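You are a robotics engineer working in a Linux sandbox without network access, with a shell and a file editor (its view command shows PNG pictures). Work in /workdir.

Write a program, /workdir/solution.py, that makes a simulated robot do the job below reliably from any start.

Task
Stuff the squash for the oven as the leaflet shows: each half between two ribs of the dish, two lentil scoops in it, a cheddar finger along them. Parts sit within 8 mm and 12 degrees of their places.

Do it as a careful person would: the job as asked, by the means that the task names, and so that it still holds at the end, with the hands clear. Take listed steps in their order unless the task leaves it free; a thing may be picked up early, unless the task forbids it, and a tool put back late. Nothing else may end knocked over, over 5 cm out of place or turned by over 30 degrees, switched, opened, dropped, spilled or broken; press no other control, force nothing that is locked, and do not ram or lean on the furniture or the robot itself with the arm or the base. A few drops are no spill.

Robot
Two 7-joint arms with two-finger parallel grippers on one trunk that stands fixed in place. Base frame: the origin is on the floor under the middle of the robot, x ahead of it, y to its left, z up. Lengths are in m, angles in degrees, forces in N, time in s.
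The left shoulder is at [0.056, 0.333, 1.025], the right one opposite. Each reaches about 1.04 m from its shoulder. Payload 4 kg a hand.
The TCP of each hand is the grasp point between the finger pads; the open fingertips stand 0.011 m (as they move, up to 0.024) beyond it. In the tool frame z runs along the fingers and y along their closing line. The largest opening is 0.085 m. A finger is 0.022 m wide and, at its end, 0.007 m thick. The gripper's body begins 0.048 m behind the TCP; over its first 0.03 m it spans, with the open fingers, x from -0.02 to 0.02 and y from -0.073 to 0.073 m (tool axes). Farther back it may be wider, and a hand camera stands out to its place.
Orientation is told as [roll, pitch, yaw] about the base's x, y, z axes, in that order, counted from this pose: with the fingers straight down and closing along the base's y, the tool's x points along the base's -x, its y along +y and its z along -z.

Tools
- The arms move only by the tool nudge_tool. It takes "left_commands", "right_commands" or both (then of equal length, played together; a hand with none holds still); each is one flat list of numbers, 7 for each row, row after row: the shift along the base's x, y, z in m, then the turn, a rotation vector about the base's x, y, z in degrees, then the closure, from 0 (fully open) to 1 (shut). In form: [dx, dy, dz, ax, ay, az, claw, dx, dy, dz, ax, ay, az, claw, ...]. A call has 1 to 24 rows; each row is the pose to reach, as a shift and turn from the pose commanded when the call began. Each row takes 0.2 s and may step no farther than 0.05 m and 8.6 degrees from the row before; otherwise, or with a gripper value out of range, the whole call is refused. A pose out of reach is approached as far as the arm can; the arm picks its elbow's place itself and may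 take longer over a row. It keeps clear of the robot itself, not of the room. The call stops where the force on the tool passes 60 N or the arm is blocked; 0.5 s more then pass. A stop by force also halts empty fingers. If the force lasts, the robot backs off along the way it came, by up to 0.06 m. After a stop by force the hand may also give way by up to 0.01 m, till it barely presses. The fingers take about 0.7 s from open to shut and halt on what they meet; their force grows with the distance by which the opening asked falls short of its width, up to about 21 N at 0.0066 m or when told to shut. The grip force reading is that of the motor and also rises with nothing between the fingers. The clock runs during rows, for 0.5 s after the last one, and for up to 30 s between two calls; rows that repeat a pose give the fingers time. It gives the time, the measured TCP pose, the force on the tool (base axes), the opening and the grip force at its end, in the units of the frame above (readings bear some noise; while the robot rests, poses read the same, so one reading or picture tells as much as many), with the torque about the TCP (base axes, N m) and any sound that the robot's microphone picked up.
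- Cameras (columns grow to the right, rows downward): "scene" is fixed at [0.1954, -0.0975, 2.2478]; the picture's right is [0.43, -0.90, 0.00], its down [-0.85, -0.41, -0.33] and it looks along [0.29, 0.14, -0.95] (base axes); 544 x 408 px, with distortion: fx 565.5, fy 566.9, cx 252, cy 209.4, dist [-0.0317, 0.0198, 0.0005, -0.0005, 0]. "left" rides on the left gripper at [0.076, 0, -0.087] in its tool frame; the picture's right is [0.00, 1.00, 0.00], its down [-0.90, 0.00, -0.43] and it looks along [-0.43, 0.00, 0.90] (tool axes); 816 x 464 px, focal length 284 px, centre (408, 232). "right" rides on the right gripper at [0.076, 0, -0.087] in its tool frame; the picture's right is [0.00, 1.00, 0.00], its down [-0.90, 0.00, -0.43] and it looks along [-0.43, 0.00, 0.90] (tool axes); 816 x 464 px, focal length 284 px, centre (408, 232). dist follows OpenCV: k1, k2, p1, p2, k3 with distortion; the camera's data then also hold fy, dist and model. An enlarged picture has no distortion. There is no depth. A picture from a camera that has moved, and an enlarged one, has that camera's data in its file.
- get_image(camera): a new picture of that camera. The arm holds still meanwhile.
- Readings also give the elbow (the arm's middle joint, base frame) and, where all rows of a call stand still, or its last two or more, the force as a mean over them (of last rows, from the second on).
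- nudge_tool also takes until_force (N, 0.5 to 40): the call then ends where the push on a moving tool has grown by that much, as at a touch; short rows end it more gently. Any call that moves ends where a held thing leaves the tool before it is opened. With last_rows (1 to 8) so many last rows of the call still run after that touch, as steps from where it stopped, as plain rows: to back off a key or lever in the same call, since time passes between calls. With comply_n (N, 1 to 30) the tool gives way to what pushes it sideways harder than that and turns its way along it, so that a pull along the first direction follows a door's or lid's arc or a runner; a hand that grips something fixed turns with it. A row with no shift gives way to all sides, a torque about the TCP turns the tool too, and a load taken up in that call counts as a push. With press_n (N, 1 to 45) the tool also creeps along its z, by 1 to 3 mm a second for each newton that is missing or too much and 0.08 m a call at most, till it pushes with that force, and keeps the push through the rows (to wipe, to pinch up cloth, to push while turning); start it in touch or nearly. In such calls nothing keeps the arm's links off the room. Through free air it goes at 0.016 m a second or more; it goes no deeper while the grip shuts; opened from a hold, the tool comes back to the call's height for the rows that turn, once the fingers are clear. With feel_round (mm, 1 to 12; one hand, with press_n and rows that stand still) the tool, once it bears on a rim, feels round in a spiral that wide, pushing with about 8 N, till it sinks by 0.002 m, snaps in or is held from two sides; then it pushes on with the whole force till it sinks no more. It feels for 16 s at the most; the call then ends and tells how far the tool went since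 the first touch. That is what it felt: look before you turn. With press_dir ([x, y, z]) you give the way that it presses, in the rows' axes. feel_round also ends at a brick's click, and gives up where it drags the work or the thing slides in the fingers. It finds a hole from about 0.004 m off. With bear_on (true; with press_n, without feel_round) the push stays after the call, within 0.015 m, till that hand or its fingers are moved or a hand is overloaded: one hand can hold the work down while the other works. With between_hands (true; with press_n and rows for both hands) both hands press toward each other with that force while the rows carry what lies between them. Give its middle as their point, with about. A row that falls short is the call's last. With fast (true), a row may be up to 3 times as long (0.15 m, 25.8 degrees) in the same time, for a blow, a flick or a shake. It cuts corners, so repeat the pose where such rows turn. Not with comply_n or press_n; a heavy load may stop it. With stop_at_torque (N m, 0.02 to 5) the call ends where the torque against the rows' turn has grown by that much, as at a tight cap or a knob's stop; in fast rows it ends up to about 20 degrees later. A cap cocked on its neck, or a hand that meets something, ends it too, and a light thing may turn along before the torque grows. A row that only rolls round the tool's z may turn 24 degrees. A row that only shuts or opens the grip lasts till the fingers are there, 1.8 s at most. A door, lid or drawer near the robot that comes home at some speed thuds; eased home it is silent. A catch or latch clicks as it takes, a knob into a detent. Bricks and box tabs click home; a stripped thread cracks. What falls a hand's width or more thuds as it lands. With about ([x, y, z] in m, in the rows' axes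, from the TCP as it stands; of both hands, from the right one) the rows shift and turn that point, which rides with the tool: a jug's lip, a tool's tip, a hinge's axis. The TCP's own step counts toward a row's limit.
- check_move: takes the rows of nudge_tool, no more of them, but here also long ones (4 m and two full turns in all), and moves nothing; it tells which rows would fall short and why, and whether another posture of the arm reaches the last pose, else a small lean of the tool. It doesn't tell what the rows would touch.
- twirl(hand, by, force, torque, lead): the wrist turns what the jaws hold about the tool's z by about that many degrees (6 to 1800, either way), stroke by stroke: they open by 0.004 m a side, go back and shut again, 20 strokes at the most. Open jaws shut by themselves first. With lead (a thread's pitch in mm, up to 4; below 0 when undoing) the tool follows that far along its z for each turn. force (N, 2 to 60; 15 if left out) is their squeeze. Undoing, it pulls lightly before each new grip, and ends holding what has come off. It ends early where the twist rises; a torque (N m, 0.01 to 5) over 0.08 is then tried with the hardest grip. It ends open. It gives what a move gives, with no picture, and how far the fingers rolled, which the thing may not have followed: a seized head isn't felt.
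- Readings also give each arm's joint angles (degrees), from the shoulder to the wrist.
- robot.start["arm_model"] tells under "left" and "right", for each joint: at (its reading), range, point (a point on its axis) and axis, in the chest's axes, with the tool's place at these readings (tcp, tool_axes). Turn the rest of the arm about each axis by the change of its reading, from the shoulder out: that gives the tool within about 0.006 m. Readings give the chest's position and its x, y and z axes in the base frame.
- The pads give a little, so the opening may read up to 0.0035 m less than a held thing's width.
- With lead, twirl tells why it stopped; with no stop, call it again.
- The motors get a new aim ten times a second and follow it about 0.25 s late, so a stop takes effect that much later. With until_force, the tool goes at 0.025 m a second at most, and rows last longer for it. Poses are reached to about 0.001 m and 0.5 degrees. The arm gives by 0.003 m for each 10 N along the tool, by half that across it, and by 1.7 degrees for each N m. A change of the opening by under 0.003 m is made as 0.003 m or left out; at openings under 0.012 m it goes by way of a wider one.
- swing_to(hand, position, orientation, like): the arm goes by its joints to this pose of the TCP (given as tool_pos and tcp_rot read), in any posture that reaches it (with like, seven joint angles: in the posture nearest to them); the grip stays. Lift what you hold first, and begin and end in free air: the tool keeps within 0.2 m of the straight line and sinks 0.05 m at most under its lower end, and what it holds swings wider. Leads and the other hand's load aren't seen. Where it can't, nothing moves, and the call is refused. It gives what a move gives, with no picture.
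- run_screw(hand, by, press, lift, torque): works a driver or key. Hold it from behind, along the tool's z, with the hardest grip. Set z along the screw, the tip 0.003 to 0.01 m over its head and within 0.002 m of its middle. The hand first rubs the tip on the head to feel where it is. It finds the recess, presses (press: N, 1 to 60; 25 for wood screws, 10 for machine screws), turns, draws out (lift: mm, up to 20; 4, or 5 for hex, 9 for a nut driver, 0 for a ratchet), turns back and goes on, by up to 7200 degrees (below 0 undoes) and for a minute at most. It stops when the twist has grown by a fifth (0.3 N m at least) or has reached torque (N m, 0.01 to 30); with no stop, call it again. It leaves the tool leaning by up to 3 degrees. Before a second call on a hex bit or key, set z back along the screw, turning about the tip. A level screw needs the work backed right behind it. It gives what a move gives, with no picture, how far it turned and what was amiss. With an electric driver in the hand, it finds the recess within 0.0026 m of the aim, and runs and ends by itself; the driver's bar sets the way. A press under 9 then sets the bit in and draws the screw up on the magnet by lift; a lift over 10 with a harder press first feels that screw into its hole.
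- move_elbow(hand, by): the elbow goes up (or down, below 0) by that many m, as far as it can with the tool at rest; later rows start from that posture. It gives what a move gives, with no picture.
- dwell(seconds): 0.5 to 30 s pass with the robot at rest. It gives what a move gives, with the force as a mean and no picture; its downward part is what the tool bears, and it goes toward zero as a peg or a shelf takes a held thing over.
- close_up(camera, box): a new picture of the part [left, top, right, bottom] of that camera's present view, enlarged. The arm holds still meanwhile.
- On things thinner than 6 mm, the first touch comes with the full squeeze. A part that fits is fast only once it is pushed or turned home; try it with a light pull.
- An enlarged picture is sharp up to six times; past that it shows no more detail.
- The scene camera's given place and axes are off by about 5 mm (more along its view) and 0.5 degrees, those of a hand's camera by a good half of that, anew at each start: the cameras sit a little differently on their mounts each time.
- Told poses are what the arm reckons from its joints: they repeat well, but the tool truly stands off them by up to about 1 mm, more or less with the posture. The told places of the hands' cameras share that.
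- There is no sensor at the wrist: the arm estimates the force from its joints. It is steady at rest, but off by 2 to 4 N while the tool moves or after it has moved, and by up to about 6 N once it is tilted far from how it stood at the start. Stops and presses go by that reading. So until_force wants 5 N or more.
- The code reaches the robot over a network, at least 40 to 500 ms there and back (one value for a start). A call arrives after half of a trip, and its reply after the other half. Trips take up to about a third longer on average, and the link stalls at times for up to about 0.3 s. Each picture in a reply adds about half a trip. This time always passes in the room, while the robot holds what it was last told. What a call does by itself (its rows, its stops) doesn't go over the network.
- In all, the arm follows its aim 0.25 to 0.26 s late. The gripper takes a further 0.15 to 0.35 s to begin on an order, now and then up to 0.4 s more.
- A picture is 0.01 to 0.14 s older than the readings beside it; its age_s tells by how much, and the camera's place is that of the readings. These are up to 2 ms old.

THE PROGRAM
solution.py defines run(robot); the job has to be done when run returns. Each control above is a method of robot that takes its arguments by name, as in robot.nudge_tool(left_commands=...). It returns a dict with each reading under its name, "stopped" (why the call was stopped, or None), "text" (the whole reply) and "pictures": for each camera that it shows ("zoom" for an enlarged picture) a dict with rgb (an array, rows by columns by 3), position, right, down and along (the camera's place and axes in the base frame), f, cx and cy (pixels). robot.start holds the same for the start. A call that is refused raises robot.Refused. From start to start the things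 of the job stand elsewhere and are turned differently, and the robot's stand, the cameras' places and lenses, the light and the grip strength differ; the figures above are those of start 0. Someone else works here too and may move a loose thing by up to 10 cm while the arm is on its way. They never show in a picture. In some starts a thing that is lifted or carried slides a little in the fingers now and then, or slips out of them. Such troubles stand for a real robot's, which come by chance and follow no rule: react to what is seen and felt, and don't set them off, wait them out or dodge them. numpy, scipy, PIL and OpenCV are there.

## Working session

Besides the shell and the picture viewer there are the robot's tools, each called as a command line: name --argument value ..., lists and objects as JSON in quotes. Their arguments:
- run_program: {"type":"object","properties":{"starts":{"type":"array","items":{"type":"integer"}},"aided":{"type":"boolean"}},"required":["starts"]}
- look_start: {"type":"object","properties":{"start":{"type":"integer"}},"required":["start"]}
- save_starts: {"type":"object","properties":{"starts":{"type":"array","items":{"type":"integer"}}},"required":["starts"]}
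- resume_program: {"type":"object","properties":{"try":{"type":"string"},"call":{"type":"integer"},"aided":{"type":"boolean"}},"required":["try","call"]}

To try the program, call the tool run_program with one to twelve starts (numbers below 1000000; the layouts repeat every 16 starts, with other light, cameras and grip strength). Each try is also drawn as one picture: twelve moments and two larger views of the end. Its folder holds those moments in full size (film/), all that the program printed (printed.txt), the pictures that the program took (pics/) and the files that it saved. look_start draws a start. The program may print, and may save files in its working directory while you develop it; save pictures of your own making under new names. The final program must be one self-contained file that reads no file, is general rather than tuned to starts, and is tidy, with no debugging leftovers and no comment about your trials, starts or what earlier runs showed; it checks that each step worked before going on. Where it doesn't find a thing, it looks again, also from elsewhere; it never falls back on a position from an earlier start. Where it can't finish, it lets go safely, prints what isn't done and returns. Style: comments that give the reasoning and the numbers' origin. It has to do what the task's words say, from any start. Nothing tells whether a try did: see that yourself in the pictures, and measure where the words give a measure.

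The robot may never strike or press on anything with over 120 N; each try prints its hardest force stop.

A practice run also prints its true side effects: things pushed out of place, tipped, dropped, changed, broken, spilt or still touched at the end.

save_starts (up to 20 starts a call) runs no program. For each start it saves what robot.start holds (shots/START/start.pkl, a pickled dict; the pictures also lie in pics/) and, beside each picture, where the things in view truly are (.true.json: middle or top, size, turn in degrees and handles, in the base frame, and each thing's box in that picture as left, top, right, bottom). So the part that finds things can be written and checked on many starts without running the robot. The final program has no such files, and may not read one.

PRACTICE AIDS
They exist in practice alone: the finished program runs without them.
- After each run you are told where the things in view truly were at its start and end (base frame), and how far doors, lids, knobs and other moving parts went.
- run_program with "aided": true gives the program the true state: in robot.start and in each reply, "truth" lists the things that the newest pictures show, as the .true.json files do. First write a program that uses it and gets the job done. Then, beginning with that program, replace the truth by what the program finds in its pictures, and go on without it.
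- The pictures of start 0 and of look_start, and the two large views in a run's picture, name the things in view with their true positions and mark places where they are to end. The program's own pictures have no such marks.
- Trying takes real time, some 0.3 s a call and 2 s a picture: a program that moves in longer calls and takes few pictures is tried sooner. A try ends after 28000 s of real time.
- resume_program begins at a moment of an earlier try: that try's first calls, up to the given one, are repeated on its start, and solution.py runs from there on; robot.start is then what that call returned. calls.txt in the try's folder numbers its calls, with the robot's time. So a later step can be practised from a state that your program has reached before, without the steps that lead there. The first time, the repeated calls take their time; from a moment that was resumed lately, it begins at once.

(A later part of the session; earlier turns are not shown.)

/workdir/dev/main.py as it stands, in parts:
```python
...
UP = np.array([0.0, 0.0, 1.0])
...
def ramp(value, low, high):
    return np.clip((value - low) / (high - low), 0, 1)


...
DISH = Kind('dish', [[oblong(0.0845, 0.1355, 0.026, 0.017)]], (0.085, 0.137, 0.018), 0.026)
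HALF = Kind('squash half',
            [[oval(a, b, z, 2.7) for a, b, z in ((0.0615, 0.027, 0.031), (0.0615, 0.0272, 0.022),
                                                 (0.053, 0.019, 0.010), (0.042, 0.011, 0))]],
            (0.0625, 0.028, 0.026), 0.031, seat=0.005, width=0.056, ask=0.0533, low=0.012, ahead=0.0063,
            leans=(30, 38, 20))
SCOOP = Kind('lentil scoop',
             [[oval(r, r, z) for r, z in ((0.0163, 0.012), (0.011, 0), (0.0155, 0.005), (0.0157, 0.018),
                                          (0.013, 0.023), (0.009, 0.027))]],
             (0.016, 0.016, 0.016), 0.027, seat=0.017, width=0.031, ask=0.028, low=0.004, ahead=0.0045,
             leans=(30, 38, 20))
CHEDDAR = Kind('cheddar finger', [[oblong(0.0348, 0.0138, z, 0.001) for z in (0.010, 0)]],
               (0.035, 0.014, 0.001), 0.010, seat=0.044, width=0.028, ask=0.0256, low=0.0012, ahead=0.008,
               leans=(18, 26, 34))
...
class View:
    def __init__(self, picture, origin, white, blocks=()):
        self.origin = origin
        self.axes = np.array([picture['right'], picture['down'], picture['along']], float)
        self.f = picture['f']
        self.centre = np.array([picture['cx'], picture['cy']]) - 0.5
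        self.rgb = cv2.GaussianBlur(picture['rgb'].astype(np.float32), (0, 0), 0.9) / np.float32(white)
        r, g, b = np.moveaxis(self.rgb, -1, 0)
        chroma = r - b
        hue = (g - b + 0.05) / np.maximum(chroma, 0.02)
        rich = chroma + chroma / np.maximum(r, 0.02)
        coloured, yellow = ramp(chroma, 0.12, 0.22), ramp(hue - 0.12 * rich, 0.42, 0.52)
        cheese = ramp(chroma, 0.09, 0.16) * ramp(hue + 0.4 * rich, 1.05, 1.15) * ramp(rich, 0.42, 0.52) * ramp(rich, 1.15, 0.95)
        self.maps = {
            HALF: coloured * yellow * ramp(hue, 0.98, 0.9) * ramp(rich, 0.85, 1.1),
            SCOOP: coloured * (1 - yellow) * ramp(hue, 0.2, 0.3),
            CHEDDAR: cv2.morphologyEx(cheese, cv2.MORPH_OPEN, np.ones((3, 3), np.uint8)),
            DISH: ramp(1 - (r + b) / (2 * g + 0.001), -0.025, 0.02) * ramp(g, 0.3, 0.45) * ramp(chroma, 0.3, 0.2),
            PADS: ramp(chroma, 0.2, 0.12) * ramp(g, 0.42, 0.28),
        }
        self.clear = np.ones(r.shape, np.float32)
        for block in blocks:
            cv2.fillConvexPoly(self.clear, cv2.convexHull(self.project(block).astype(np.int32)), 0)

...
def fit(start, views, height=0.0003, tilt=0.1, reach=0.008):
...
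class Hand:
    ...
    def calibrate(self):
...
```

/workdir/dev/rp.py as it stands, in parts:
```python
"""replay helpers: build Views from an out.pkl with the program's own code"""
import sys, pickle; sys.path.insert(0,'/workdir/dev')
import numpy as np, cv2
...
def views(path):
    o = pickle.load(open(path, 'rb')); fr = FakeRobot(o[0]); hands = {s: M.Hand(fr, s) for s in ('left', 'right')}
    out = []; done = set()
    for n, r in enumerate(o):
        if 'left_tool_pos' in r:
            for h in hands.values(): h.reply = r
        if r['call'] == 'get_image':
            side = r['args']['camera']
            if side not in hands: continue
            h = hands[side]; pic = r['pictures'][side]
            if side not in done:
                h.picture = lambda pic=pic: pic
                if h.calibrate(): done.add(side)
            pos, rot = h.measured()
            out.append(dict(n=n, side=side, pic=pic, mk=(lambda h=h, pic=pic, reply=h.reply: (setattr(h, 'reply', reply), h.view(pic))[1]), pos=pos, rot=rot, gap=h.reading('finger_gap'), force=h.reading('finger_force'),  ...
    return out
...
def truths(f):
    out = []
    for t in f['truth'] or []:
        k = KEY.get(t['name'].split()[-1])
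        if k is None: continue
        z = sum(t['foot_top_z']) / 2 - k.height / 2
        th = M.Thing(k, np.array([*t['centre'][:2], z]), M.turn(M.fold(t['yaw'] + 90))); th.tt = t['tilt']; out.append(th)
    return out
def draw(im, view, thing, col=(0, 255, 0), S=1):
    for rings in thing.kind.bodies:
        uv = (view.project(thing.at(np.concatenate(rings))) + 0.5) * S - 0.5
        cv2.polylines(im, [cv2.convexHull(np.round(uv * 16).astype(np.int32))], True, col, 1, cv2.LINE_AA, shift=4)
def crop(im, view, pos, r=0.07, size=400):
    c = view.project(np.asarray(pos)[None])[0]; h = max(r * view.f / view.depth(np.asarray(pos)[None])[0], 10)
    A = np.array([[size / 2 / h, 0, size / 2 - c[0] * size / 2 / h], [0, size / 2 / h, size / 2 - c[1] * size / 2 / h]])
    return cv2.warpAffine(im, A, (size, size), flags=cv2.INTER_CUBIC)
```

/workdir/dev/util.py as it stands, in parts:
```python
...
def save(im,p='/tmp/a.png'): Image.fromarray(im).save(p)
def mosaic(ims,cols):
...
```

View /tmp/a.png

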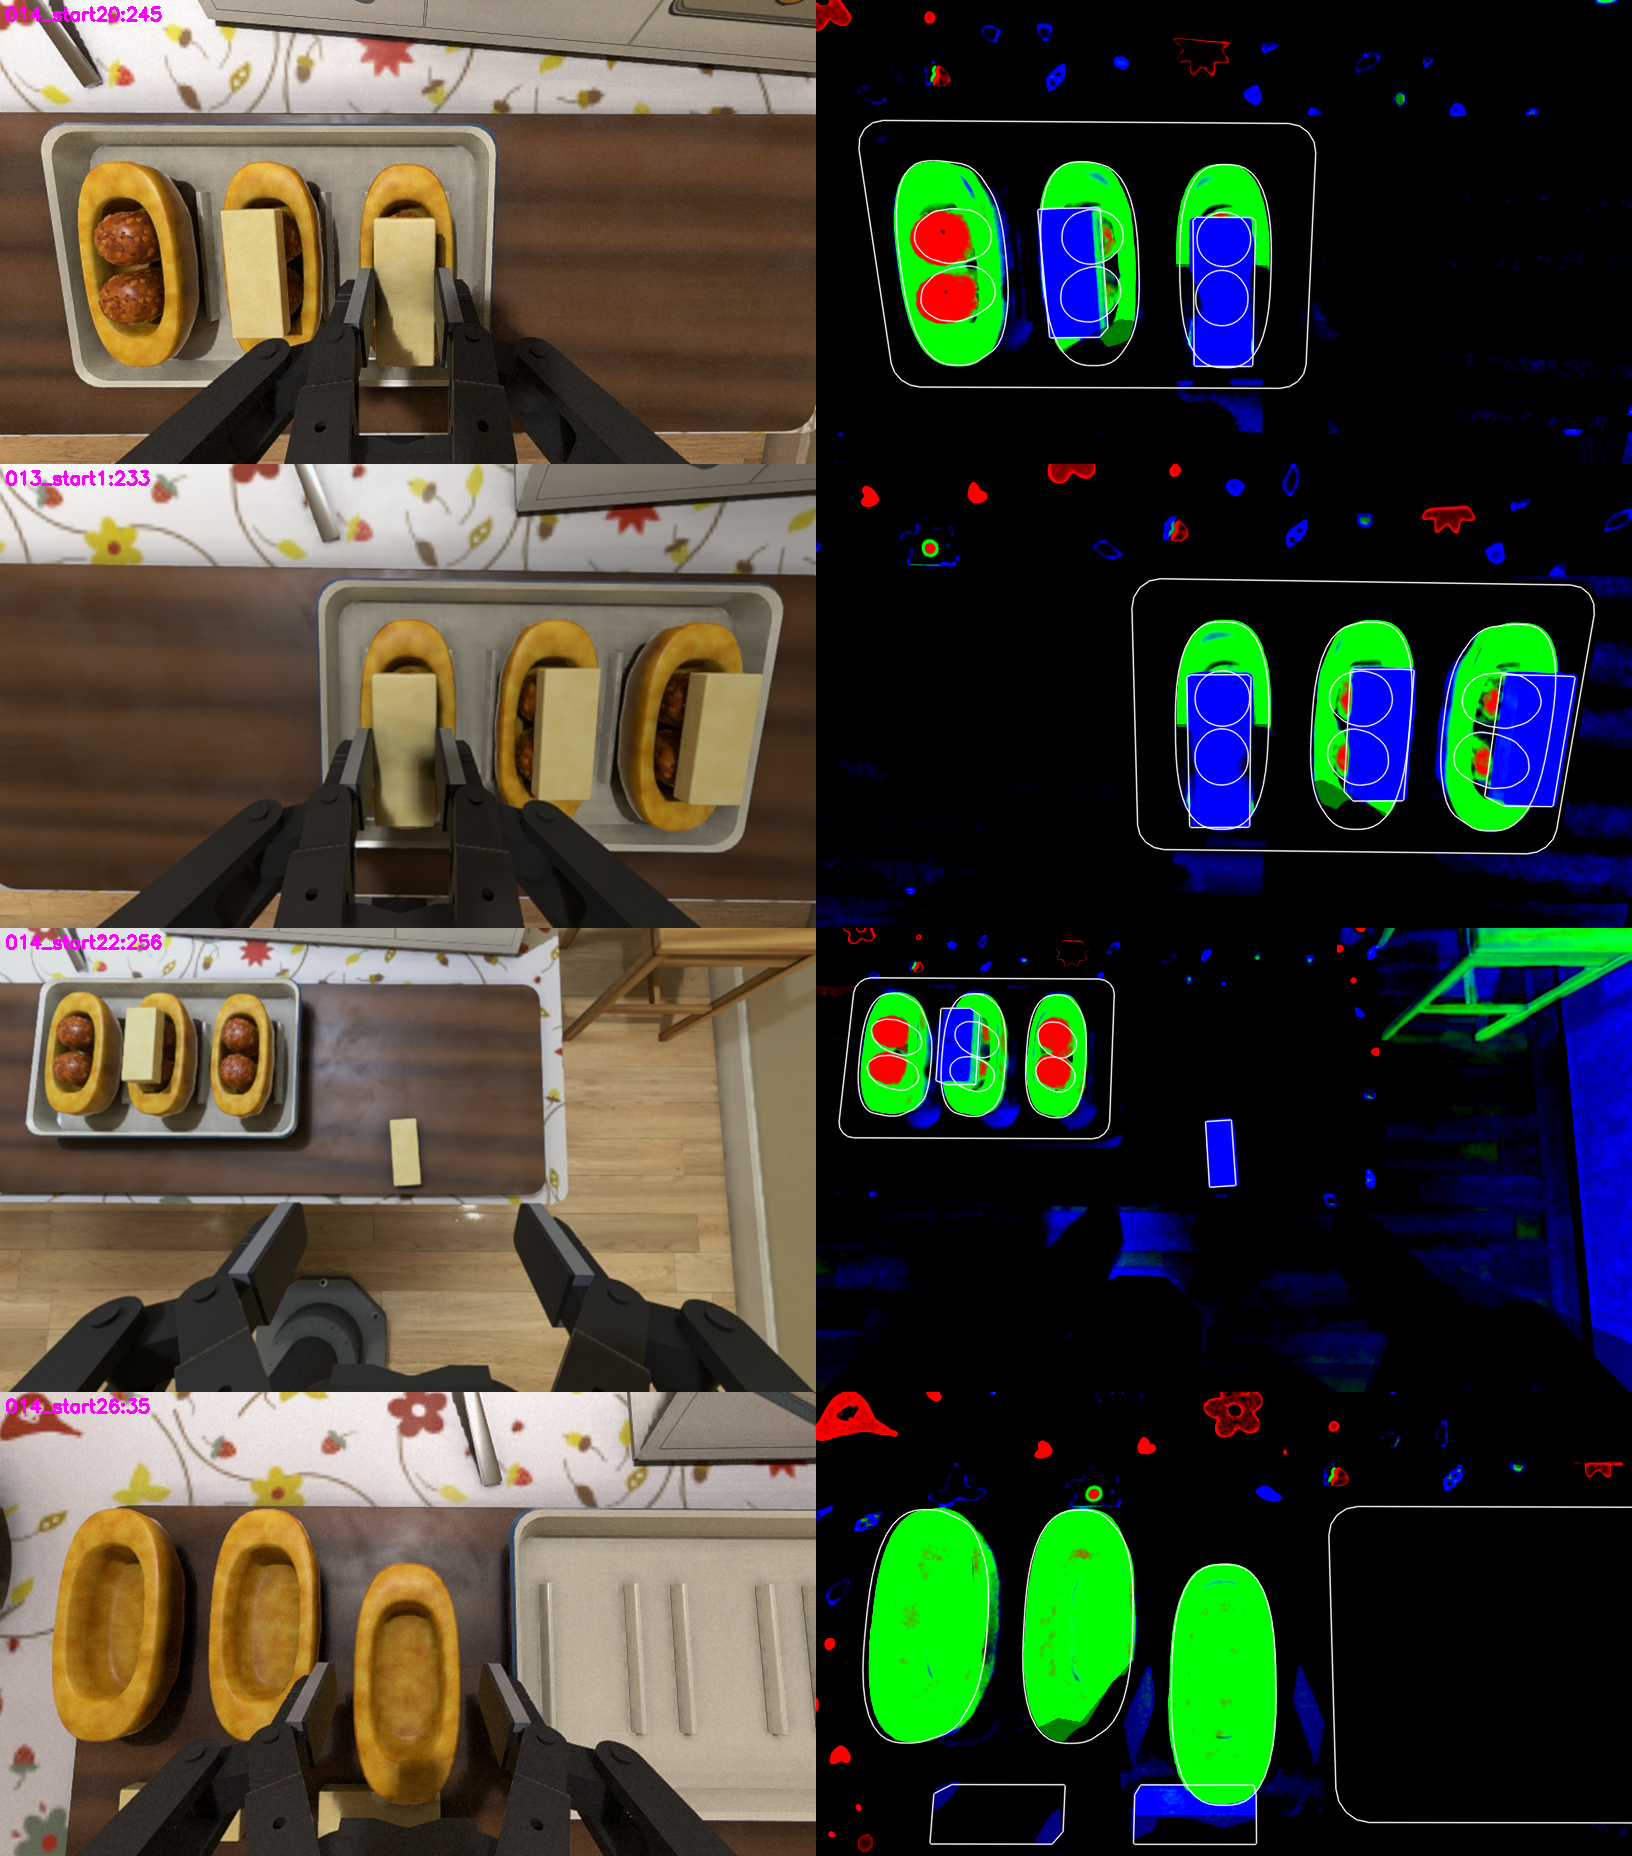

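```bash
cd /workdir && python3 - <<'EOF'
s=open('dev/main.py').read()
s=s.replace("            SCOOP: coloured * (1 - yellow) * ramp(hue, 0.2, 0.3),","            SCOOP: eval(__import__('os').environ['SC']),")
open('dev/main.py','w').write(s)
EOF
t(){ echo "== $1"; SC="$1" python3 dev/ev.py scoop 4 | cut -c1-150; }
t "coloured*ramp(hue-0.02/np.maximum(chroma,.02),0.6,0.52)*ramp(rich-3*(hue-0.02/np.maximum(chroma,.02)),-0.8,-0.55)"
t "coloured*ramp(hue-0.2*rich,0.46,0.36)"
t "ramp(chroma,0.05,0.15)*ramp(hue-0.2*rich,0.46,0.36)"
t "coloured*ramp(hue-0.12*rich,0.55,0.45)"
t "coloured*ramp(hue-0.12*rich,0.58,0.40)"
t "ramp(0.55*chroma-(g-b),0.01,0.05)"
t "ramp(0.6*chroma-(g-b),0.02,0.08)*ramp(rich-2.2*hue,-0.7,-0.4)"
```

```text
== coloured*ramp(hue-0.02/np.maximum(chroma,.02),0.6,0.52)*ramp(rich-3*(hue-0.02/np.maximum(chroma,.02)),-0.8,-0.55)
scoop  board-slant  n 188  mean  1.0 -0.3  1.0  off p50 1.2 p95 2.8 max 3.7  yaw p95 0.0 max 0.0  match p50 0.94 p5 0.82 min 0.71  013_start1 38
scoop  board-steep  n  50  mean  0.7 -0.1  1.0  off p50 0.6 p95 1.2 max 1.4  yaw p95 0.0 max 0.0  match p50 1.00 p5 0.96 min 0.93  014_start20 188
scoop  held         n  26  mean  0.9  0.9  0.9  off p50 1.5 p95 4.1 max 4.9  yaw p95 0.0 max 0.0  match p50 0.74 p5 0.58 min 0.56  014_start20 163
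scoop  in-slant     n 281  mean  1.3  0.4  1.0  off p50 1.4 p95 3.0 max 5.8  yaw p95 0.0 max 0.0  match p50 0.80 p5 0.63 min 0.57  014_start27 492
scoop  in-steep     n  89  mean  1.1  0.1  1.0  off p50 0.8 p95 2.1 max 2.5  yaw p95 0.0 max 0.0  match p50 0.93 p5 0.78 min 0.61  014_start27 428
== coloured*ramp(hue-0.2*rich,0.46,0.36)
scoop  board-slant  n 186  mean  1.0 -0.4  1.0  off p50 1.2 p95 2.9 max 3.8  yaw p95 0.0 max 0.0  match p50 0.93 p5 0.79 min 0.62  014_start20 188
scoop  board-steep  n  50  mean  0.7 -0.1  1.0  off p50 0.6 p95 1.3 max 1.4  yaw p95 0.0 max 0.0  match p50 1.00 p5 0.94 min 0.89  014_start20 188
scoop  held         n  26  mean  1.1  0.9  0.9  off p50 1.6 p95 4.3 max 4.6  yaw p95 0.0 max 0.0  match p50 0.74 p5 0.62 min 0.59  014_start20 112
scoop  in-slant     n 282  mean  1.4  0.4  1.0  off p50 1.7 p95 3.5 max 9.6  yaw p95 0.0 max 0.0  match p50 0.85 p5 0.64 min 0.39  014_start23 178
scoop  in-steep     n  89  mean  1.0  0.1  1.0  off p50 0.7 p95 1.9 max 2.3  yaw p95 0.0 max 0.0  match p50 0.97 p5 0.81 min 0.67  014_start27 428
== ramp(chroma,0.05,0.15)*ramp(hue-0.2*rich,0.46,0.36)
scoop  board-slant  n 188  mean  1.0 -0.3  1.0  off p50 1.2 p95 2.8 max 3.7  yaw p95 0.0 max 0.0  match p50 0.95 p5 0.83 min 0.70  013_start1 38
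scoop  board-steep  n  50  mean  0.7 -0.1  1.0  off p50 0.6 p95 1.2 max 1.4  yaw p95 0.0 max 0.0  match p50 1.00 p5 0.94 min 0.89  014_start20 188
scoop  held         n  26  mean  1.1  0.7  0.9  off p50 1.4 p95 4.4 max 4.8  yaw p95 0.0 max 0.0  match p50 0.73 p5 0.64 min 0.60  014_start20 163
scoop  in-slant     n 282  mean  1.4  0.4  1.0  off p50 1.7 p95 3.5 max 9.3  yaw p95 0.0 max 0.0  match p50 0.84 p5 0.67 min 0.37  014_start23 178
scoop  in-steep     n  89  mean  1.0  0.1  1.0  off p50 0.8 p95 1.9 max 2.4  yaw p95 0.0 max 0.0  match p50 0.95 p5 0.82 min 0.68  014_start27 428
== coloured*ramp(hue-0.12*rich,0.55,0.45)
scoop  board-slant  n 186  mean  1.1 -0.4  1.0  off p50 1.2 p95 2.9 max 3.7  yaw p95 0.0 max 0.0  match p50 0.93 p5 0.80 min 0.61  014_start20 188
scoop  board-steep  n  50  mean  0.7 -0.0  1.0  off p50 0.6 p95 1.3 max 1.4  yaw p95 0.0 max 0.0  match p50 1.00 p5 0.94 min 0.90  014_start20 188
scoop  held         n  26  mean  1.0  1.2  0.9  off p50 1.5 p95 4.2 max 4.9  yaw p95 0.0 max 0.0  match p50 0.75 p5 0.61 min 0.59  014_start20 163
scoop  in-slant     n 282  mean  1.3  0.4  1.0  off p50 1.7 p95 3.3 max 8.9  yaw p95 0.0 max 0.0  match p50 0.84 p5 0.64 min 0.27  014_start23 178
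scoop  in-steep     n  89  mean  1.0  0.1  1.0  off p50 0.8 p95 2.0 max 2.4  yaw p95 0.0 max 0.0  match p50 0.96 p5 0.83 min 0.64  014_start27 428
== coloured*ramp(hue-0.12*rich,0.58,0.40)
scoop  board-slant  n 187  mean  1.1 -0.4  1.0  off p50 1.2 p95 2.8 max 3.8  yaw p95 0.0 max 0.0  match p50 0.91 p5 0.69 min 0.54  013_start1 38
scoop  board-steep  n  50  mean  0.8 -0.0  1.0  off p50 0.6 p95 1.3 max 1.4  yaw p95 0.0 max 0.0  match p50 1.00 p5 0.92 min 0.88  014_start20 188
scoop  held         n  26  mean  0.8  0.5  0.9  off p50 1.1 p95 3.6 max 4.6  yaw p95 0.0 max 0.0  match p50 0.71 p5 0.60 min 0.56  014_start20 163
scoop  in-slant     n 282  mean  1.3  0.4  1.0  off p50 1.5 p95 3.1 max 8.8  yaw p95 0.0 max 0.0  match p50 0.80 p5 0.62 min 0.24  014_start23 178
scoop  in-steep     n  89  mean  1.0  0.1  1.0  off p50 0.8 p95 1.9 max 2.3  yaw p95 0.0 max 0.0  match p50 0.95 p5 0.77 min 0.57  014_start16 273
== ramp(0.55*chroma-(g-b),0.01,0.05)
scoop  board-slant  n 190  mean  1.1 -0.3  1.0  off p50 1.3 p95 2.7 max 15.1  yaw p95 0.0 max 0.0  match p50 0.82 p5 0.72 min 0.01  013_start3 135
scoop  board-steep  n  50  mean  0.8  0.0  1.0  off p50 0.6 p95 1.3 max 1.4  yaw p95 0.0 max 0.0  match p50 0.92 p5 0.83 min 0.81  014_start20 188
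scoop  held         n  26  mean  0.6  0.7  0.9  off p50 0.9 p95 2.0 max 2.6  yaw p95 0.0 max 0.0  match p50 0.76 p5 0.61 min 0.59  014_start24 117
scoop  in-slant     n 281  mean  1.3  0.4  1.0  off p50 1.4 p95 2.9 max 5.5  yaw p95 0.0 max 0.0  match p50 0.75 p5 0.59 min 0.53  014_start27 492
scoop  in-steep     n  89  mean  1.1  0.2  1.0  off p50 0.9 p95 2.1 max 3.2  yaw p95 0.0 max 0.0  match p50 0.84 p5 0.58 min 0.45  014_start16 273
== ramp(0.6*chroma-(g-b),0.02,0.08)*ramp(rich-2.2*hue,-0.7,-0.4)
scoop  board-slant  n 188  mean  1.1 -0.3  1.0  off p50 1.2 p95 2.6 max 4.1  yaw p95 0.0 max 0.0  match p50 0.87 p5 0.70 min 0.48  013_start1 38
scoop  board-steep  n  50  mean  0.7 -0.0  1.0  off p50 0.6 p95 1.3 max 1.4  yaw p95 0.0 max 0.0  match p50 0.98 p5 0.87 min 0.80  014_start20 188
scoop  held         n  26  mean  0.6  0.2  0.9  off p50 0.8 p95 1.9 max 2.6  yaw p95 0.0 max 0.0  match p50 0.67 p5 0.54 min 0.53  014_start24 117
scoop  in-slant     n 281  mean  1.2  0.4  1.0  off p50 1.4 p95 2.9 max 5.7  yaw p95 0.0 max 0.0  match p50 0.72 p5 0.59 min 0.54  014_start27 492
scoop  in-steep     n  89  mean  0.9  0.1  1.0  off p50 0.8 p95 2.0 max 3.1  yaw p95 0.0 max 0.0  match p50 0.87 p5 0.60 min 0.41  014_start16 273
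```

```bash
cd /workdir && cat > /tmp/a.py <<'EOF'
import sys,os; sys.path.insert(0,'/workdir/dev')
from rp import *
V=["coloured*ramp(hue-0.02/np.maximum(chroma,.02),0.6,0.52)*ramp(rich-3*(hue-0.02/np.maximum(chroma,.02)),-0.8,-0.55)","ramp(chroma,0.05,0.15)*ramp(hue-0.2*rich,0.46,0.36)","ramp(0.6*chroma-(g-b),0.02,0.08)*ramp(rich-2.2*hue,-0.7,-0.4)"]
ims=[]
os.environ['SC']=V[0]
for run,n in (('014_start20',163),('014_start20',112),('014_start24',117),('014_start27',428),('014_start16',273)):
    f=[f for f in views('/workdir/runs/%s/out.pkl'%run) if f['n']==n][0]
    T=[t for t in truths(f) if t.kind is SCOOP]; t=min(T,key=lambda t:np.linalg.norm(t.pos-f['pos']))
    v=f['mk'](); im=f['pic']['rgb'].copy(); ims.append(crop(im,v,t.pos+0.013*UP,0.04,330))
    for e in V:
        os.environ['SC']=e; v=f['mk'](); m=np.dstack([(v.maps[SCOOP]*255*(0.5+0.5*v.clear)).astype(np.uint8)]*3); draw(m,v,t,(255,0,0)); draw(m,v,fit(t,[v]),(0,255,0)); ims.append(crop(m,v,t.pos+0.013*UP,0.04,330))
save(mosaic(ims,4))
EOF
python3 /tmp/a.py
```

```text
(no output)
```

View /tmp/a.png

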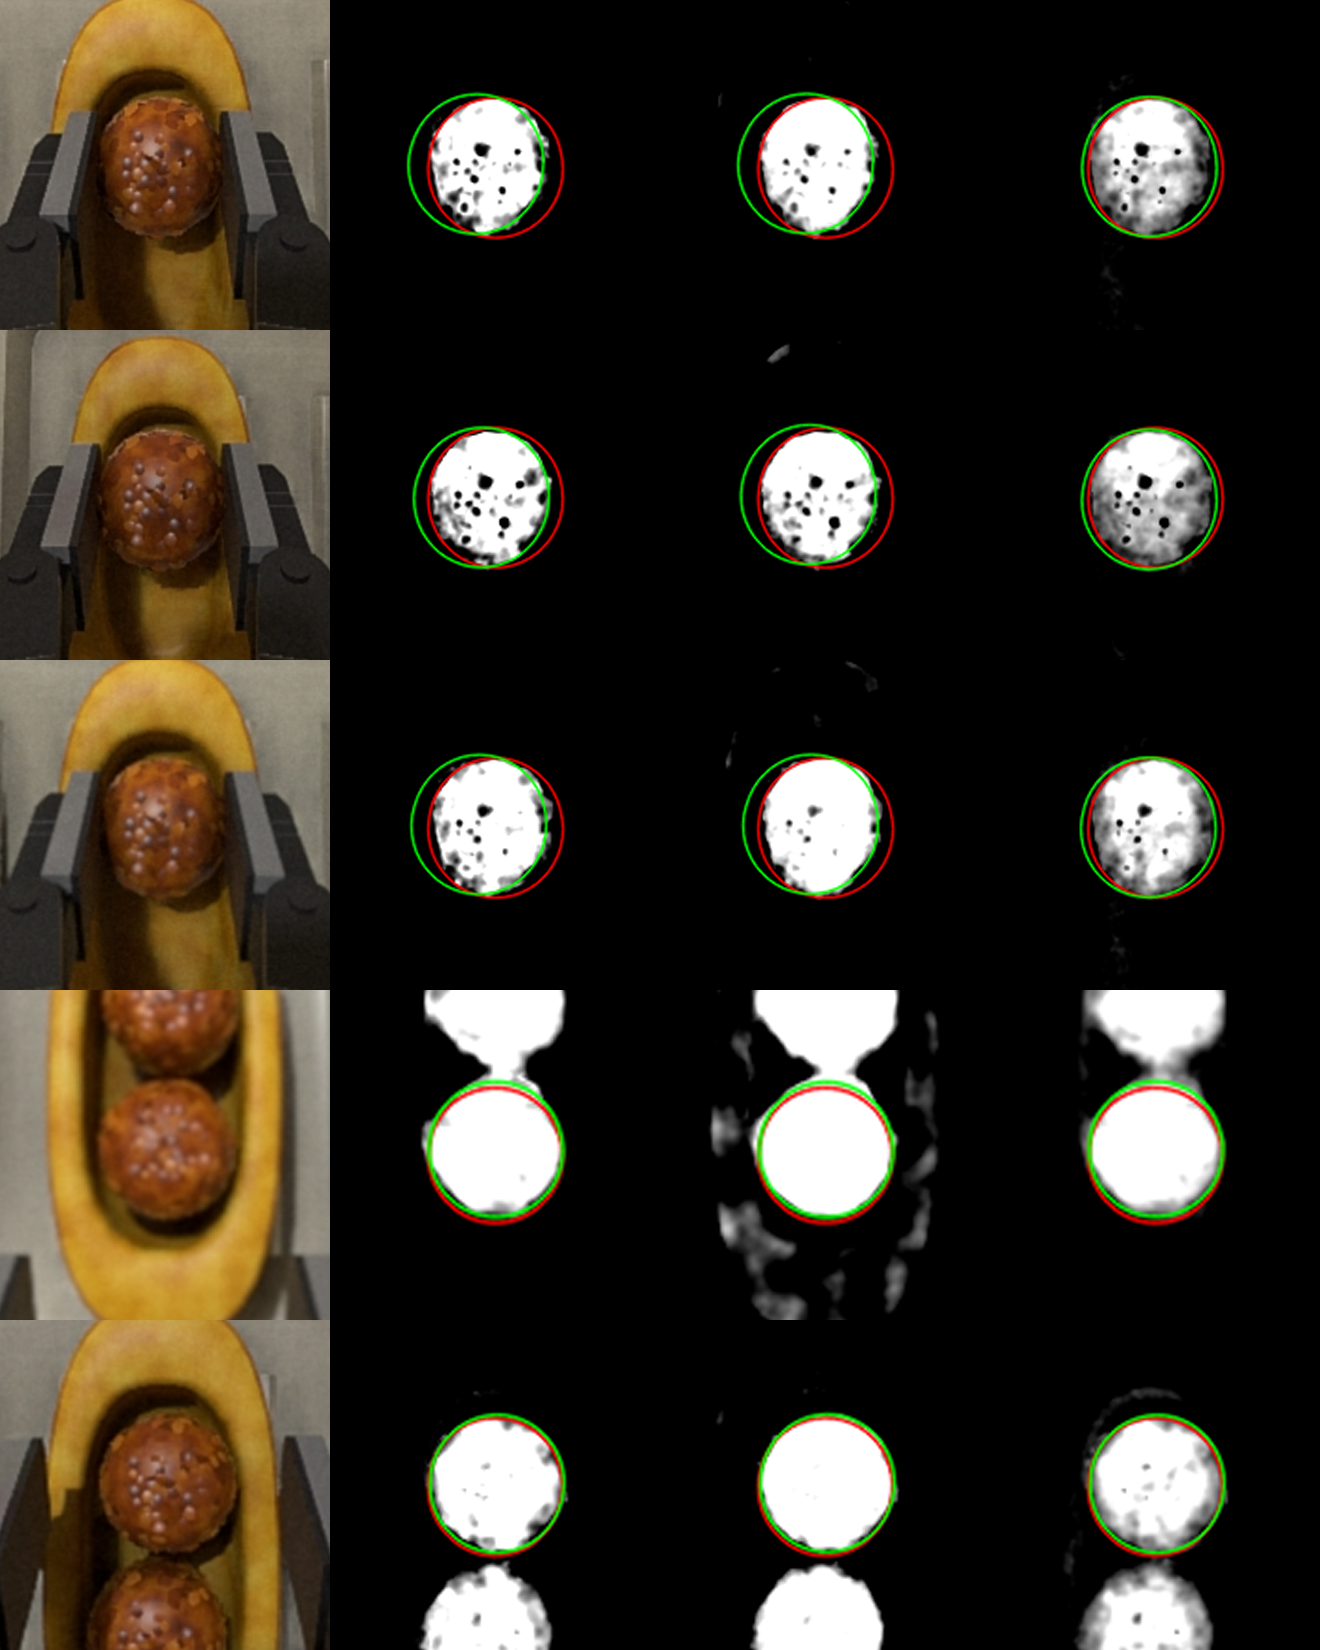

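```bash
cd /workdir && python3 - <<'EOF'
s=open('dev/main.py').read()
a=s.index("        hue = (g - b + 0.05)"); b=s.index("            DISH: ramp(1 - (r + b)")
s=s[:a]+"""        hue = (g - b + 0.03) / np.maximum(chroma, 0.02)
        rich = chroma + chroma / np.maximum(r, 0.02)
        coloured, yellow = ramp(chroma, 0.10, 0.20), ramp(hue, 0.52, 0.60)
        pale = ramp(rich, 0.42, 0.52) * ramp(rich, 1.15, 0.95)
        cheese = ramp(chroma, 0.09, 0.16) * ramp(hue + 0.3 * rich, 0.89, 0.99) * pale
        self.maps = {
            HALF: coloured * yellow * ramp(hue, 0.95, 0.87) * ramp(rich, 0.85, 1.1),
            SCOOP: coloured * (1 - yellow) * ramp(hue, 0.22, 0.30) * ramp(rich - 3 * hue, -0.8, -0.55),
            CHEDDAR: cv2.morphologyEx(cheese, cv2.MORPH_OPEN, np.ones((3, 3), np.uint8)),
"""+s[b:]
open('dev/main.py','w').write(s)
s=open('dev/rp.py').read()
s=s.replace("                if h.calibrate(): done.add(side)\n","                if h.calibrate(): done.add(side); h.white = h.white * eval(os.environ.get('WB', '1'))\n").replace("import sys, pickle","import sys, os, pickle")
open('dev/rp.py','w').write(s)
EOF
python3 dev/ev.py half,scoop,finger 3 | cut -c1-150
for wb in "[1.04,1,1]" "[0.96,1,1]" "[1,1,1.06]" "[1,1,0.94]" "[1,1.03,1]" "[1,0.97,1]"; do echo "== $wb"; WB="$wb" python3 dev/ev.py half,scoop,finger,dish 7 | grep -E "steep|dish" | cut -c1-20,50-150; done
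```

```text
finger board-slant  n 149  mean  1.0 -0.3  1.0  off p50 1.2 p95 3.8 max 6.7  yaw p95 1.1 max 14.9  match p50 1.00 p5 0.87 min 0.64  014_start26 35
finger board-steep  n 100  mean  0.9 -0.1  1.0  off p50 1.0 p95 1.8 max 1.9  yaw p95 0.4 max 0.9  match p50 1.00 p5 1.00 min 0.98  014_start22 346
finger held         n  34  mean  1.0  0.0  0.8  off p50 0.7 p95 1.5 max 1.6  yaw p95 0.7 max 0.9  match p50 0.97 p5 0.90 min 0.83  013_start3 192
finger in-slant     n 173  mean  0.5  0.4  0.9  off p50 1.2 p95 2.6 max 2.8  yaw p95 0.8 max 3.7  match p50 0.99 p5 0.83 min 0.65  014_start22 203
finger in-steep     n  65  mean  0.5 -0.1  1.0  off p50 0.8 p95 1.8 max 2.1  yaw p95 0.6 max 0.8  match p50 0.99 p5 0.89 min 0.85  014_start22 211
half   board-slant  n  61  mean -0.1 -1.0  1.0  off p50 1.7 p95 4.8 max 5.6  yaw p95 1.2 max 1.4  match p50 0.99 p5 0.79 min 0.67  014_start20 74
half   board-steep  n  25  mean  0.6 -0.1  1.0  off p50 0.7 p95 1.7 max 1.9  yaw p95 0.5 max 0.6  match p50 1.00 p5 1.00 min 1.00  014_start22 58
half   held         n  25  mean  0.5 -0.4  0.9  off p50 0.8 p95 2.0 max 2.3  yaw p95 0.4 max 0.6  match p50 1.00 p5 0.98 min 0.97  014_start22 30
half   in-slant     n 626  mean  0.5  0.0  0.9  off p50 1.6 p95 4.1 max 7.3  yaw p95 0.9 max 5.3  match p50 1.00 p5 0.67 min 0.46  014_start23 147
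half   in-steep     n 217  mean  0.8  0.1  1.0  off p50 0.9 p95 1.9 max 2.7  yaw p95 0.6 max 3.9  match p50 1.00 p5 0.97 min 0.76  014_start16 152
scoop  board-slant  n 221  mean  1.2 -0.1  1.0  off p50 1.3 p95 2.9 max 3.7  yaw p95 0.0 max 0.0  match p50 0.99 p5 0.89 min 0.75  014_start16 12
scoop  board-steep  n  58  mean  0.6  0.0  1.0  off p50 0.5 p95 1.3 max 1.5  yaw p95 0.0 max 0.0  match p50 1.00 p5 0.97 min 0.94  014_start20 172
scoop  held         n  50  mean  0.9  0.6  0.9  off p50 1.0 p95 3.4 max 4.8  yaw p95 0.0 max 0.0  match p50 0.76 p5 0.59 min 0.55  014_start20 163
scoop  in-slant     n 382  mean  1.3  0.3  1.0  off p50 1.4 p95 3.0 max 5.6  yaw p95 0.0 max 0.0  match p50 0.82 p5 0.65 min 0.45  014_start27 441
scoop  in-steep     n 105  mean  0.8  0.1  1.0  off p50 0.7 p95 1.7 max 2.5  yaw p95 0.0 max 0.0  match p50 0.91 p5 0.69 min 0.54  014_start16 305
== [1.04,1,1]
dish   far          ff p50 1.2 p95 2.5 max 2.9  yaw p95 0.3 max 0.4  match p50 0.71 p5 0.64 min 0.63  014_start20 119
dish   near         ff p50 1.6 p95 2.1 max 2.1  yaw p95 0.4 max 0.5  match p50 0.96 p5 0.74 min 0.63  014_start25 169
dish   near-busy    ff p50 1.3 p95 6.3 max 11.4  yaw p95 1.0 max 2.1  match p50 0.90 p5 0.33 min 0.28  014_start24 33
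finger board-steep  ff p50 0.9 p95 1.8 max 2.1  yaw p95 0.6 max 0.7  match p50 1.00 p5 0.98 min 0.97  014_start22 386
finger in-steep     ff p50 0.8 p95 1.8 max 1.9  yaw p95 0.5 max 0.6  match p50 0.95 p5 0.70 min 0.66  014_start22 351
half   board-steep  ff p50 0.7 p95 1.4 max 1.8  yaw p95 0.5 max 0.7  match p50 1.00 p5 1.00 min 1.00  014_start22 56
half   in-steep     ff p50 0.9 p95 2.3 max 2.7  yaw p95 0.7 max 4.0  match p50 1.00 p5 0.80 min 0.76  014_start16 152
scoop  board-steep  ff p50 0.5 p95 1.5 max 1.6  yaw p95 0.0 max 0.0  match p50 0.96 p5 0.82 min 0.77  014_start20 188
scoop  in-steep     ff p50 0.7 p95 2.1 max 2.6  yaw p95 0.0 max 0.0  match p50 0.85 p5 0.44 min 0.40  014_start16 354
== [0.96,1,1]
dish   far          ff p50 1.3 p95 2.7 max 4.0  yaw p95 0.4 max 0.5  match p50 0.97 p5 0.89 min 0.81  014_start20 392
dish   near         ff p50 1.7 p95 2.6 max 2.9  yaw p95 0.3 max 0.3  match p50 1.00 p5 0.86 min 0.85  014_start25 169
dish   near-busy    ff p50 1.3 p95 2.4 max 2.9  yaw p95 0.4 max 0.5  match p50 0.95 p5 0.80 min 0.73  014_start20 142
finger board-steep  ff p50 0.9 p95 1.8 max 2.2  yaw p95 0.5 max 0.7  match p50 1.00 p5 0.99 min 0.98  014_start22 386
finger in-steep     ff p50 0.7 p95 1.9 max 2.2  yaw p95 0.6 max 0.7  match p50 1.00 p5 0.99 min 0.98  014_start22 211
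half   board-steep  ff p50 0.7 p95 1.4 max 1.8  yaw p95 0.6 max 0.7  match p50 1.00 p5 1.00 min 1.00  014_start22 56
half   in-steep     ff p50 0.9 p95 2.4 max 3.2  yaw p95 0.7 max 5.5  match p50 1.00 p5 0.83 min 0.78  013_start3 98
scoop  board-steep  ff p50 0.5 p95 1.4 max 1.7  yaw p95 0.0 max 0.0  match p50 1.00 p5 1.00 min 0.99  014_start20 119
scoop  in-steep     ff p50 0.7 p95 1.9 max 2.1  yaw p95 0.0 max 0.0  match p50 0.93 p5 0.81 min 0.78  014_start27 104
== [1,1,1.06]
dish   far          ff p50 1.3 p95 2.4 max 2.8  yaw p95 0.3 max 0.4  match p50 0.69 p5 0.61 min 0.57  014_start25 12
dish   near         ff p50 1.5 p95 1.9 max 2.0  yaw p95 0.3 max 0.3  match p50 0.89 p5 0.72 min 0.62  014_start25 169
dish   near-busy    ff p50 1.2 p95 4.8 max 11.4  yaw p95 1.7 max 2.4  match p50 0.84 p5 0.33 min 0.30  014_start24 33
finger board-steep  ff p50 0.9 p95 1.8 max 2.1  yaw p95 0.6 max 0.7  match p50 1.00 p5 0.98 min 0.96  014_start22 386
finger in-steep     ff p50 0.8 p95 2.0 max 2.2  yaw p95 0.6 max 0.7  match p50 0.99 p5 0.96 min 0.95  014_start22 211
half   board-steep  ff p50 0.7 p95 1.4 max 1.8  yaw p95 0.5 max 0.7  match p50 1.00 p5 1.00 min 1.00  014_start22 56
half   in-steep     ff p50 0.9 p95 2.4 max 3.2  yaw p95 0.7 max 5.5  match p50 1.00 p5 0.82 min 0.78  013_start3 98
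scoop  board-steep  ff p50 0.5 p95 1.4 max 1.7  yaw p95 0.0 max 0.0  match p50 1.00 p5 0.96 min 0.95  014_start20 119
scoop  in-steep     ff p50 0.7 p95 2.0 max 2.2  yaw p95 0.0 max 0.0  match p50 0.91 p5 0.64 min 0.56  014_start16 241
== [1,1,0.94]
dish   far          ff p50 1.8 p95 4.9 max 5.8  yaw p95 0.4 max 1.5  match p50 0.90 p5 0.69 min 0.52  014_start21 12
dish   near         ff p50 1.7 p95 2.7 max 3.0  yaw p95 0.3 max 0.3  match p50 0.98 p5 0.81 min 0.78  014_start24 262
dish   near-busy    ff p50 1.4 p95 2.5 max 3.3  yaw p95 0.4 max 1.3  match p50 0.88 p5 0.64 min 0.59  014_start21 149
finger board-steep  ff p50 0.9 p95 1.8 max 2.1  yaw p95 0.6 max 0.7  match p50 1.00 p5 0.96 min 0.92  014_start22 386
finger in-steep     ff p50 0.7 p95 1.7 max 1.9  yaw p95 0.6 max 0.7  match p50 0.93 p5 0.54 min 0.52  014_start22 351
half   board-steep  ff p50 0.7 p95 1.4 max 1.8  yaw p95 0.6 max 0.6  match p50 1.00 p5 1.00 min 1.00  014_start22 56
half   in-steep     ff p50 0.9 p95 2.3 max 2.7  yaw p95 0.7 max 3.9  match p50 1.00 p5 0.80 min 0.76  014_start16 152
scoop  board-steep  ff p50 0.5 p95 1.4 max 1.7  yaw p95 0.0 max 0.0  match p50 1.00 p5 0.98 min 0.96  014_start20 119
scoop  in-steep     ff p50 0.8 p95 2.0 max 2.1  yaw p95 0.0 max 0.0  match p50 0.93 p5 0.70 min 0.63  014_start16 241
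== [1,1.03,1]
dish   far          ff p50 1.6 p95 4.7 max 5.7  yaw p95 0.4 max 0.5  match p50 0.91 p5 0.71 min 0.58  014_start21 12
dish   near         ff p50 1.7 p95 2.7 max 3.0  yaw p95 0.3 max 0.3  match p50 0.98 p5 0.82 min 0.79  014_start24 262
dish   near-busy    ff p50 1.4 p95 2.5 max 3.3  yaw p95 0.4 max 1.3  match p50 0.88 p5 0.64 min 0.54  014_start21 149
finger board-steep  ff p50 0.9 p95 1.8 max 2.2  yaw p95 0.5 max 0.7  match p50 1.00 p5 1.00 min 0.98  014_start22 386
finger in-steep     ff p50 0.7 p95 1.9 max 2.1  yaw p95 0.6 max 0.7  match p50 0.99 p5 0.94 min 0.94  014_start22 211
half   board-steep  ff p50 0.7 p95 1.4 max 1.8  yaw p95 0.6 max 0.7  match p50 1.00 p5 1.00 min 1.00  014_start22 56
half   in-steep     ff p50 0.9 p95 2.4 max 3.3  yaw p95 0.7 max 5.6  match p50 1.00 p5 0.82 min 0.78  013_start3 98
scoop  board-steep  ff p50 0.5 p95 1.4 max 1.7  yaw p95 0.0 max 0.0  match p50 1.00 p5 1.00 min 0.99  014_start20 119
scoop  in-steep     ff p50 0.7 p95 2.0 max 2.1  yaw p95 0.0 max 0.0  match p50 0.94 p5 0.78 min 0.76  013_start1 102
== [1,0.97,1]
dish   far          ff p50 1.3 p95 2.3 max 2.8  yaw p95 0.4 max 0.5  match p50 0.69 p5 0.60 min 0.55  014_start25 12
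dish   near         ff p50 1.4 p95 1.9 max 2.0  yaw p95 0.3 max 0.3  match p50 0.88 p5 0.76 min 0.69  014_start26 254
dish   near-busy    ff p50 1.2 p95 5.6 max 11.4  yaw p95 1.8 max 2.4  match p50 0.84 p5 0.31 min 0.29  014_start24 33
finger board-steep  ff p50 0.9 p95 1.8 max 2.1  yaw p95 0.6 max 0.7  match p50 1.00 p5 0.98 min 0.98  014_start22 386
finger in-steep     ff p50 0.8 p95 1.9 max 2.1  yaw p95 0.6 max 0.6  match p50 0.98 p5 0.91 min 0.89  014_start22 211
half   board-steep  ff p50 0.7 p95 1.4 max 1.8  yaw p95 0.6 max 0.7  match p50 1.00 p5 1.00 min 1.00  014_start22 56
half   in-steep     ff p50 0.9 p95 2.4 max 3.3  yaw p95 0.7 max 5.6  match p50 1.00 p5 0.82 min 0.78  013_start3 98
scoop  board-steep  ff p50 0.5 p95 1.4 max 1.6  yaw p95 0.0 max 0.0  match p50 0.98 p5 0.88 min 0.84  014_start20 188
scoop  in-steep     ff p50 0.7 p95 2.1 max 2.2  yaw p95 0.0 max 0.0  match p50 0.86 p5 0.52 min 0.45  014_start16 354
```

```bash
cd /workdir && python3 - <<'EOF'
s=open('dev/main.py').read()
s=s.replace("""            DISH: ramp(1 - (r + b) / (2 * g + 0.001), -0.025, 0.02) * ramp(g, 0.3, 0.45) * ramp(chroma, 0.3, 0.2),
""","""            DISH: np.maximum(greenish * ramp(g, 0.3, 0.45) * ramp(chroma, 0.3, 0.2), 0.55 * light),
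""").replace("""        self.maps = {
""","""        greenish, light = ramp(1 - (r + b) / (2 * g + 0.001), -0.025, 0.02), ramp(rich, 0.55, 0.35) * ramp(g, 0.4, 0.55)
        self.maps = {
""")
open('dev/main.py','w').write(s)
EOF
for wb in "1" "[1.04,1,1]" "[0.96,1,1]" "[1,1,1.06]" "[1,1,0.94]" "[1,1.03,1]" "[1,0.97,1]"; do echo "== $wb"; WB="$wb" python3 dev/ev.py dish 7 | cut -c1-20,50-150; done
```

```text
== 1
dish   far          ff p50 1.3 p95 2.5 max 3.5  yaw p95 0.4 max 0.4  match p50 0.87 p5 0.82 min 0.79  014_start20 392
dish   near         ff p50 1.6 p95 2.5 max 2.7  yaw p95 0.3 max 0.3  match p50 0.98 p5 0.77 min 0.73  014_start25 169
dish   near-busy    ff p50 1.2 p95 2.4 max 2.7  yaw p95 0.4 max 0.5  match p50 0.88 p5 0.69 min 0.68  014_start26 78
== [1.04,1,1]
dish   far          ff p50 1.2 p95 2.5 max 2.9  yaw p95 0.3 max 0.4  match p50 0.70 p5 0.64 min 0.62  014_start20 119
dish   near         ff p50 1.4 p95 2.0 max 2.1  yaw p95 0.3 max 0.3  match p50 0.95 p5 0.71 min 0.60  014_start25 169
dish   near-busy    ff p50 1.1 p95 2.5 max 6.3  yaw p95 0.8 max 2.1  match p50 0.88 p5 0.32 min 0.29  014_start25 33
== [0.96,1,1]
dish   far          ff p50 1.3 p95 2.7 max 3.1  yaw p95 0.3 max 0.5  match p50 0.79 p5 0.66 min 0.62  014_start20 119
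dish   near         ff p50 1.6 p95 2.6 max 2.9  yaw p95 0.2 max 0.3  match p50 0.93 p5 0.75 min 0.71  014_start25 169
dish   near-busy    ff p50 1.2 p95 2.3 max 2.7  yaw p95 0.4 max 0.5  match p50 0.81 p5 0.60 min 0.54  014_start26 78
== [1,1,1.06]
dish   far          ff p50 1.3 p95 2.4 max 2.7  yaw p95 0.4 max 0.4  match p50 0.69 p5 0.61 min 0.57  014_start25 12
dish   near         ff p50 1.5 p95 2.0 max 2.1  yaw p95 0.4 max 0.5  match p50 0.88 p5 0.71 min 0.62  014_start25 169
dish   near-busy    ff p50 1.2 p95 6.0 max 11.5  yaw p95 2.2 max 2.7  match p50 0.83 p5 0.31 min 0.28  014_start24 33
== [1,1,0.94]
dish   far          ff p50 1.5 p95 2.7 max 5.2  yaw p95 0.3 max 0.5  match p50 0.70 p5 0.60 min 0.57  014_start20 119
dish   near         ff p50 1.5 p95 2.7 max 3.0  yaw p95 0.2 max 0.2  match p50 0.85 p5 0.72 min 0.71  014_start25 169
dish   near-busy    ff p50 1.2 p95 2.8 max 5.0  yaw p95 0.4 max 0.8  match p50 0.76 p5 0.49 min 0.32  014_start23 33
== [1,1.03,1]
dish   far          ff p50 1.5 p95 2.7 max 5.2  yaw p95 0.3 max 0.5  match p50 0.70 p5 0.60 min 0.58  014_start20 119
dish   near         ff p50 1.6 p95 2.7 max 3.0  yaw p95 0.2 max 0.2  match p50 0.88 p5 0.72 min 0.69  014_start25 169
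dish   near-busy    ff p50 1.2 p95 2.4 max 4.1  yaw p95 0.4 max 0.8  match p50 0.77 p5 0.50 min 0.33  014_start22 33
== [1,0.97,1]
dish   far          ff p50 1.3 p95 2.3 max 2.8  yaw p95 0.4 max 0.5  match p50 0.69 p5 0.59 min 0.55  014_start25 12
dish   near         ff p50 1.4 p95 1.9 max 2.0  yaw p95 0.3 max 0.3  match p50 0.87 p5 0.75 min 0.69  014_start26 254
dish   near-busy    ff p50 1.2 p95 6.0 max 6.8  yaw p95 2.1 max 2.5  match p50 0.83 p5 0.32 min 0.29  014_start21 33
```

```bash
cd /workdir && python3 - <<'EOF'
s=open('dev/main.py').read()
s=s.replace("""            DISH: np.maximum(greenish * ramp(g, 0.3, 0.45) * ramp(chroma, 0.3, 0.2), 0.55 * light),
""","""            DISH: greenish * ramp(g, 0.3, 0.45) * ramp(chroma, 0.3, 0.2),
""").replace("""        greenish, light = ramp(1 - (r + b) / (2 * g + 0.001), -0.025, 0.02), ramp(rich, 0.55, 0.35) * ramp(g, 0.4, 0.55)
""","""        greenish = ramp(1 - (r + b) / (2 * g + 0.001), -0.025, 0.02)
""")
open('dev/main.py','w').write(s)
EOF
cat > dev/drop.py <<'EOF'
import sys,glob; sys.path.insert(0,'/workdir/dev')
from rp import *
for path in sorted(glob.glob('/workdir/runs/%s_*/out.pkl'%sys.argv[1])):
    F=views(path); out=[]
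    for a,b in zip(F,F[1:]):
        if a['force']>1.5 and 0.029<a['gap']<0.032 and b['force']<1:
            S=[t for t in truths(a) if t.kind is SCOOP]; H=[t for t in truths(a) if t.kind is HALF]
            s=min(S,key=lambda t:np.linalg.norm(t.pos-a['pos'])); h=min(H,key=s.off)
            s2=min([t for t in truths(b) if t.kind is SCOOP],key=s.off)
            out.append('%+.0f,%+.0f z%.0f t%d>%+.0f,%+.0f%s'%(*(1000*(s.pos-h.pos)[:2]),1000*(s.pos[2]-s2.pos[2]),s.tt,*(1000*(s2.pos-s.pos)[:2]),' T%d'%s2.tt if s2.tt>2 else ''))
    print(path.split('/')[-2][9:],' | '.join(out[:6]))
EOF
python3 dev/drop.py '01[34]'
```

```text
1 +18,+0 z16 t0>+0,+0 | -17,+0 z15 t0>-1,+0 | +18,+0 z15 t0>+0,+0 | -18,-1 z15 t0>+0,+0 | +18,-1 z16 t0>+0,+0 | -18,+0 z16 t0>-1,+0
3 +18,-2 z15 t0>+1,+3 | -18,+0 z15 t0>+0,+0 | +18,+0 z16 t0>-1,-2 | -18,+0 z14 t0>+0,+1 | +18,+2 z16 t0>-2,-1 | -18,+1 z15 t0>+0,+0
16 +18,-1 z16 t2>+5,+0 | -18,-1 z15 t0>+0,+0 | +19,+0 z15 t0>-1,-1 | -19,+0 z15 t0>+2,+2 | +18,-2 z15 t0>+0,+0 | -17,-1 z15 t0>-1,+0
18 +18,-1 z15 t0>+0,+1 | -17,+0 z15 t0>-1,+0 | +18,-1 z15 t0>+0,+1 | -18,+1 z15 t0>-1,+0 | +18,+0 z14 t0>+0,+2 | -18,+1 z16 t0>+0,+0
20 +18,-2 z16 t0>+0,+1 | -18,+1 z15 t0>+0,-1 | +18,-2 z16 t0>+0,+1 | -18,-1 z16 t0>+0,+3 | +19,-2 z16 t0>-1,+3 | -18,-1 z14 t1>-1,+3
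21 +19,-1 z16 t0>+2,+2 | -17,+1 z15 t0>-1,+0 | +19,-1 z16 t0>+0,+2 | -17,+0 z16 t0>-1,+0 | +18,+0 z16 t0>+0,+0 | -18,+0 z15 t0>+0,+0
22 +19,-1 z16 t0>+0,+0 | -17,-1 z15 t0>-1,+0 | +18,-1 z15 t0>-1,+0 | -18,-1 z15 t0>-1,+1 | +17,+1 z14 t0>+1,+0 | -18,+1 z15 t0>+0,+0
23 +19,+0 z16 t1>+1,+1 | -18,+0 z15 t0>+0,+0 | +18,+2 z16 t0>+1,-1 | -18,-1 z16 t0>-1,+1 | +18,+1 z16 t0>+5,-1 | -17,+2 z15 t0>-1,+0
24 +18,-2 z15 t0>+0,+3 | -17,-1 z15 t0>-1,+2 | +19,-1 z15 t0>+0,+1 | -18,+1 z15 t1>+0,+0 | +19,+0 z16 t0>+0,+0 | -17,+1 z16 t0>+0,+0
25 +19,+1 z15 t0>+0,+0 | -18,+1 z16 t0>-1,+0 | +19,+0 z15 t0>-1,+0 | -18,+1 z15 t0>+0,+0 | +18,+2 z15 t0>-1,-1 | -18,+1 z15 t0>-1,+1
26 +19,-1 z16 t1>-1,+1 | -17,+1 z15 t0>+0,+0 | +19,+2 z15 t0>-1,-1 | -18,+1 z15 t0>+0,+0 | +18,+1 z15 t0>+3,-2 | -18,+1 z15 t0>+0,+0
27 +19,-2 z16 t0>+0,+0 | -17,-1 z15 t0>+0,+0 | +19,-2 z15 t0>-1,+0 | -18,-2 z15 t0>+0,+3 | +18,-2 z15 t0>+0,+0 | -17,-1 z16 t0>+0,+0
```

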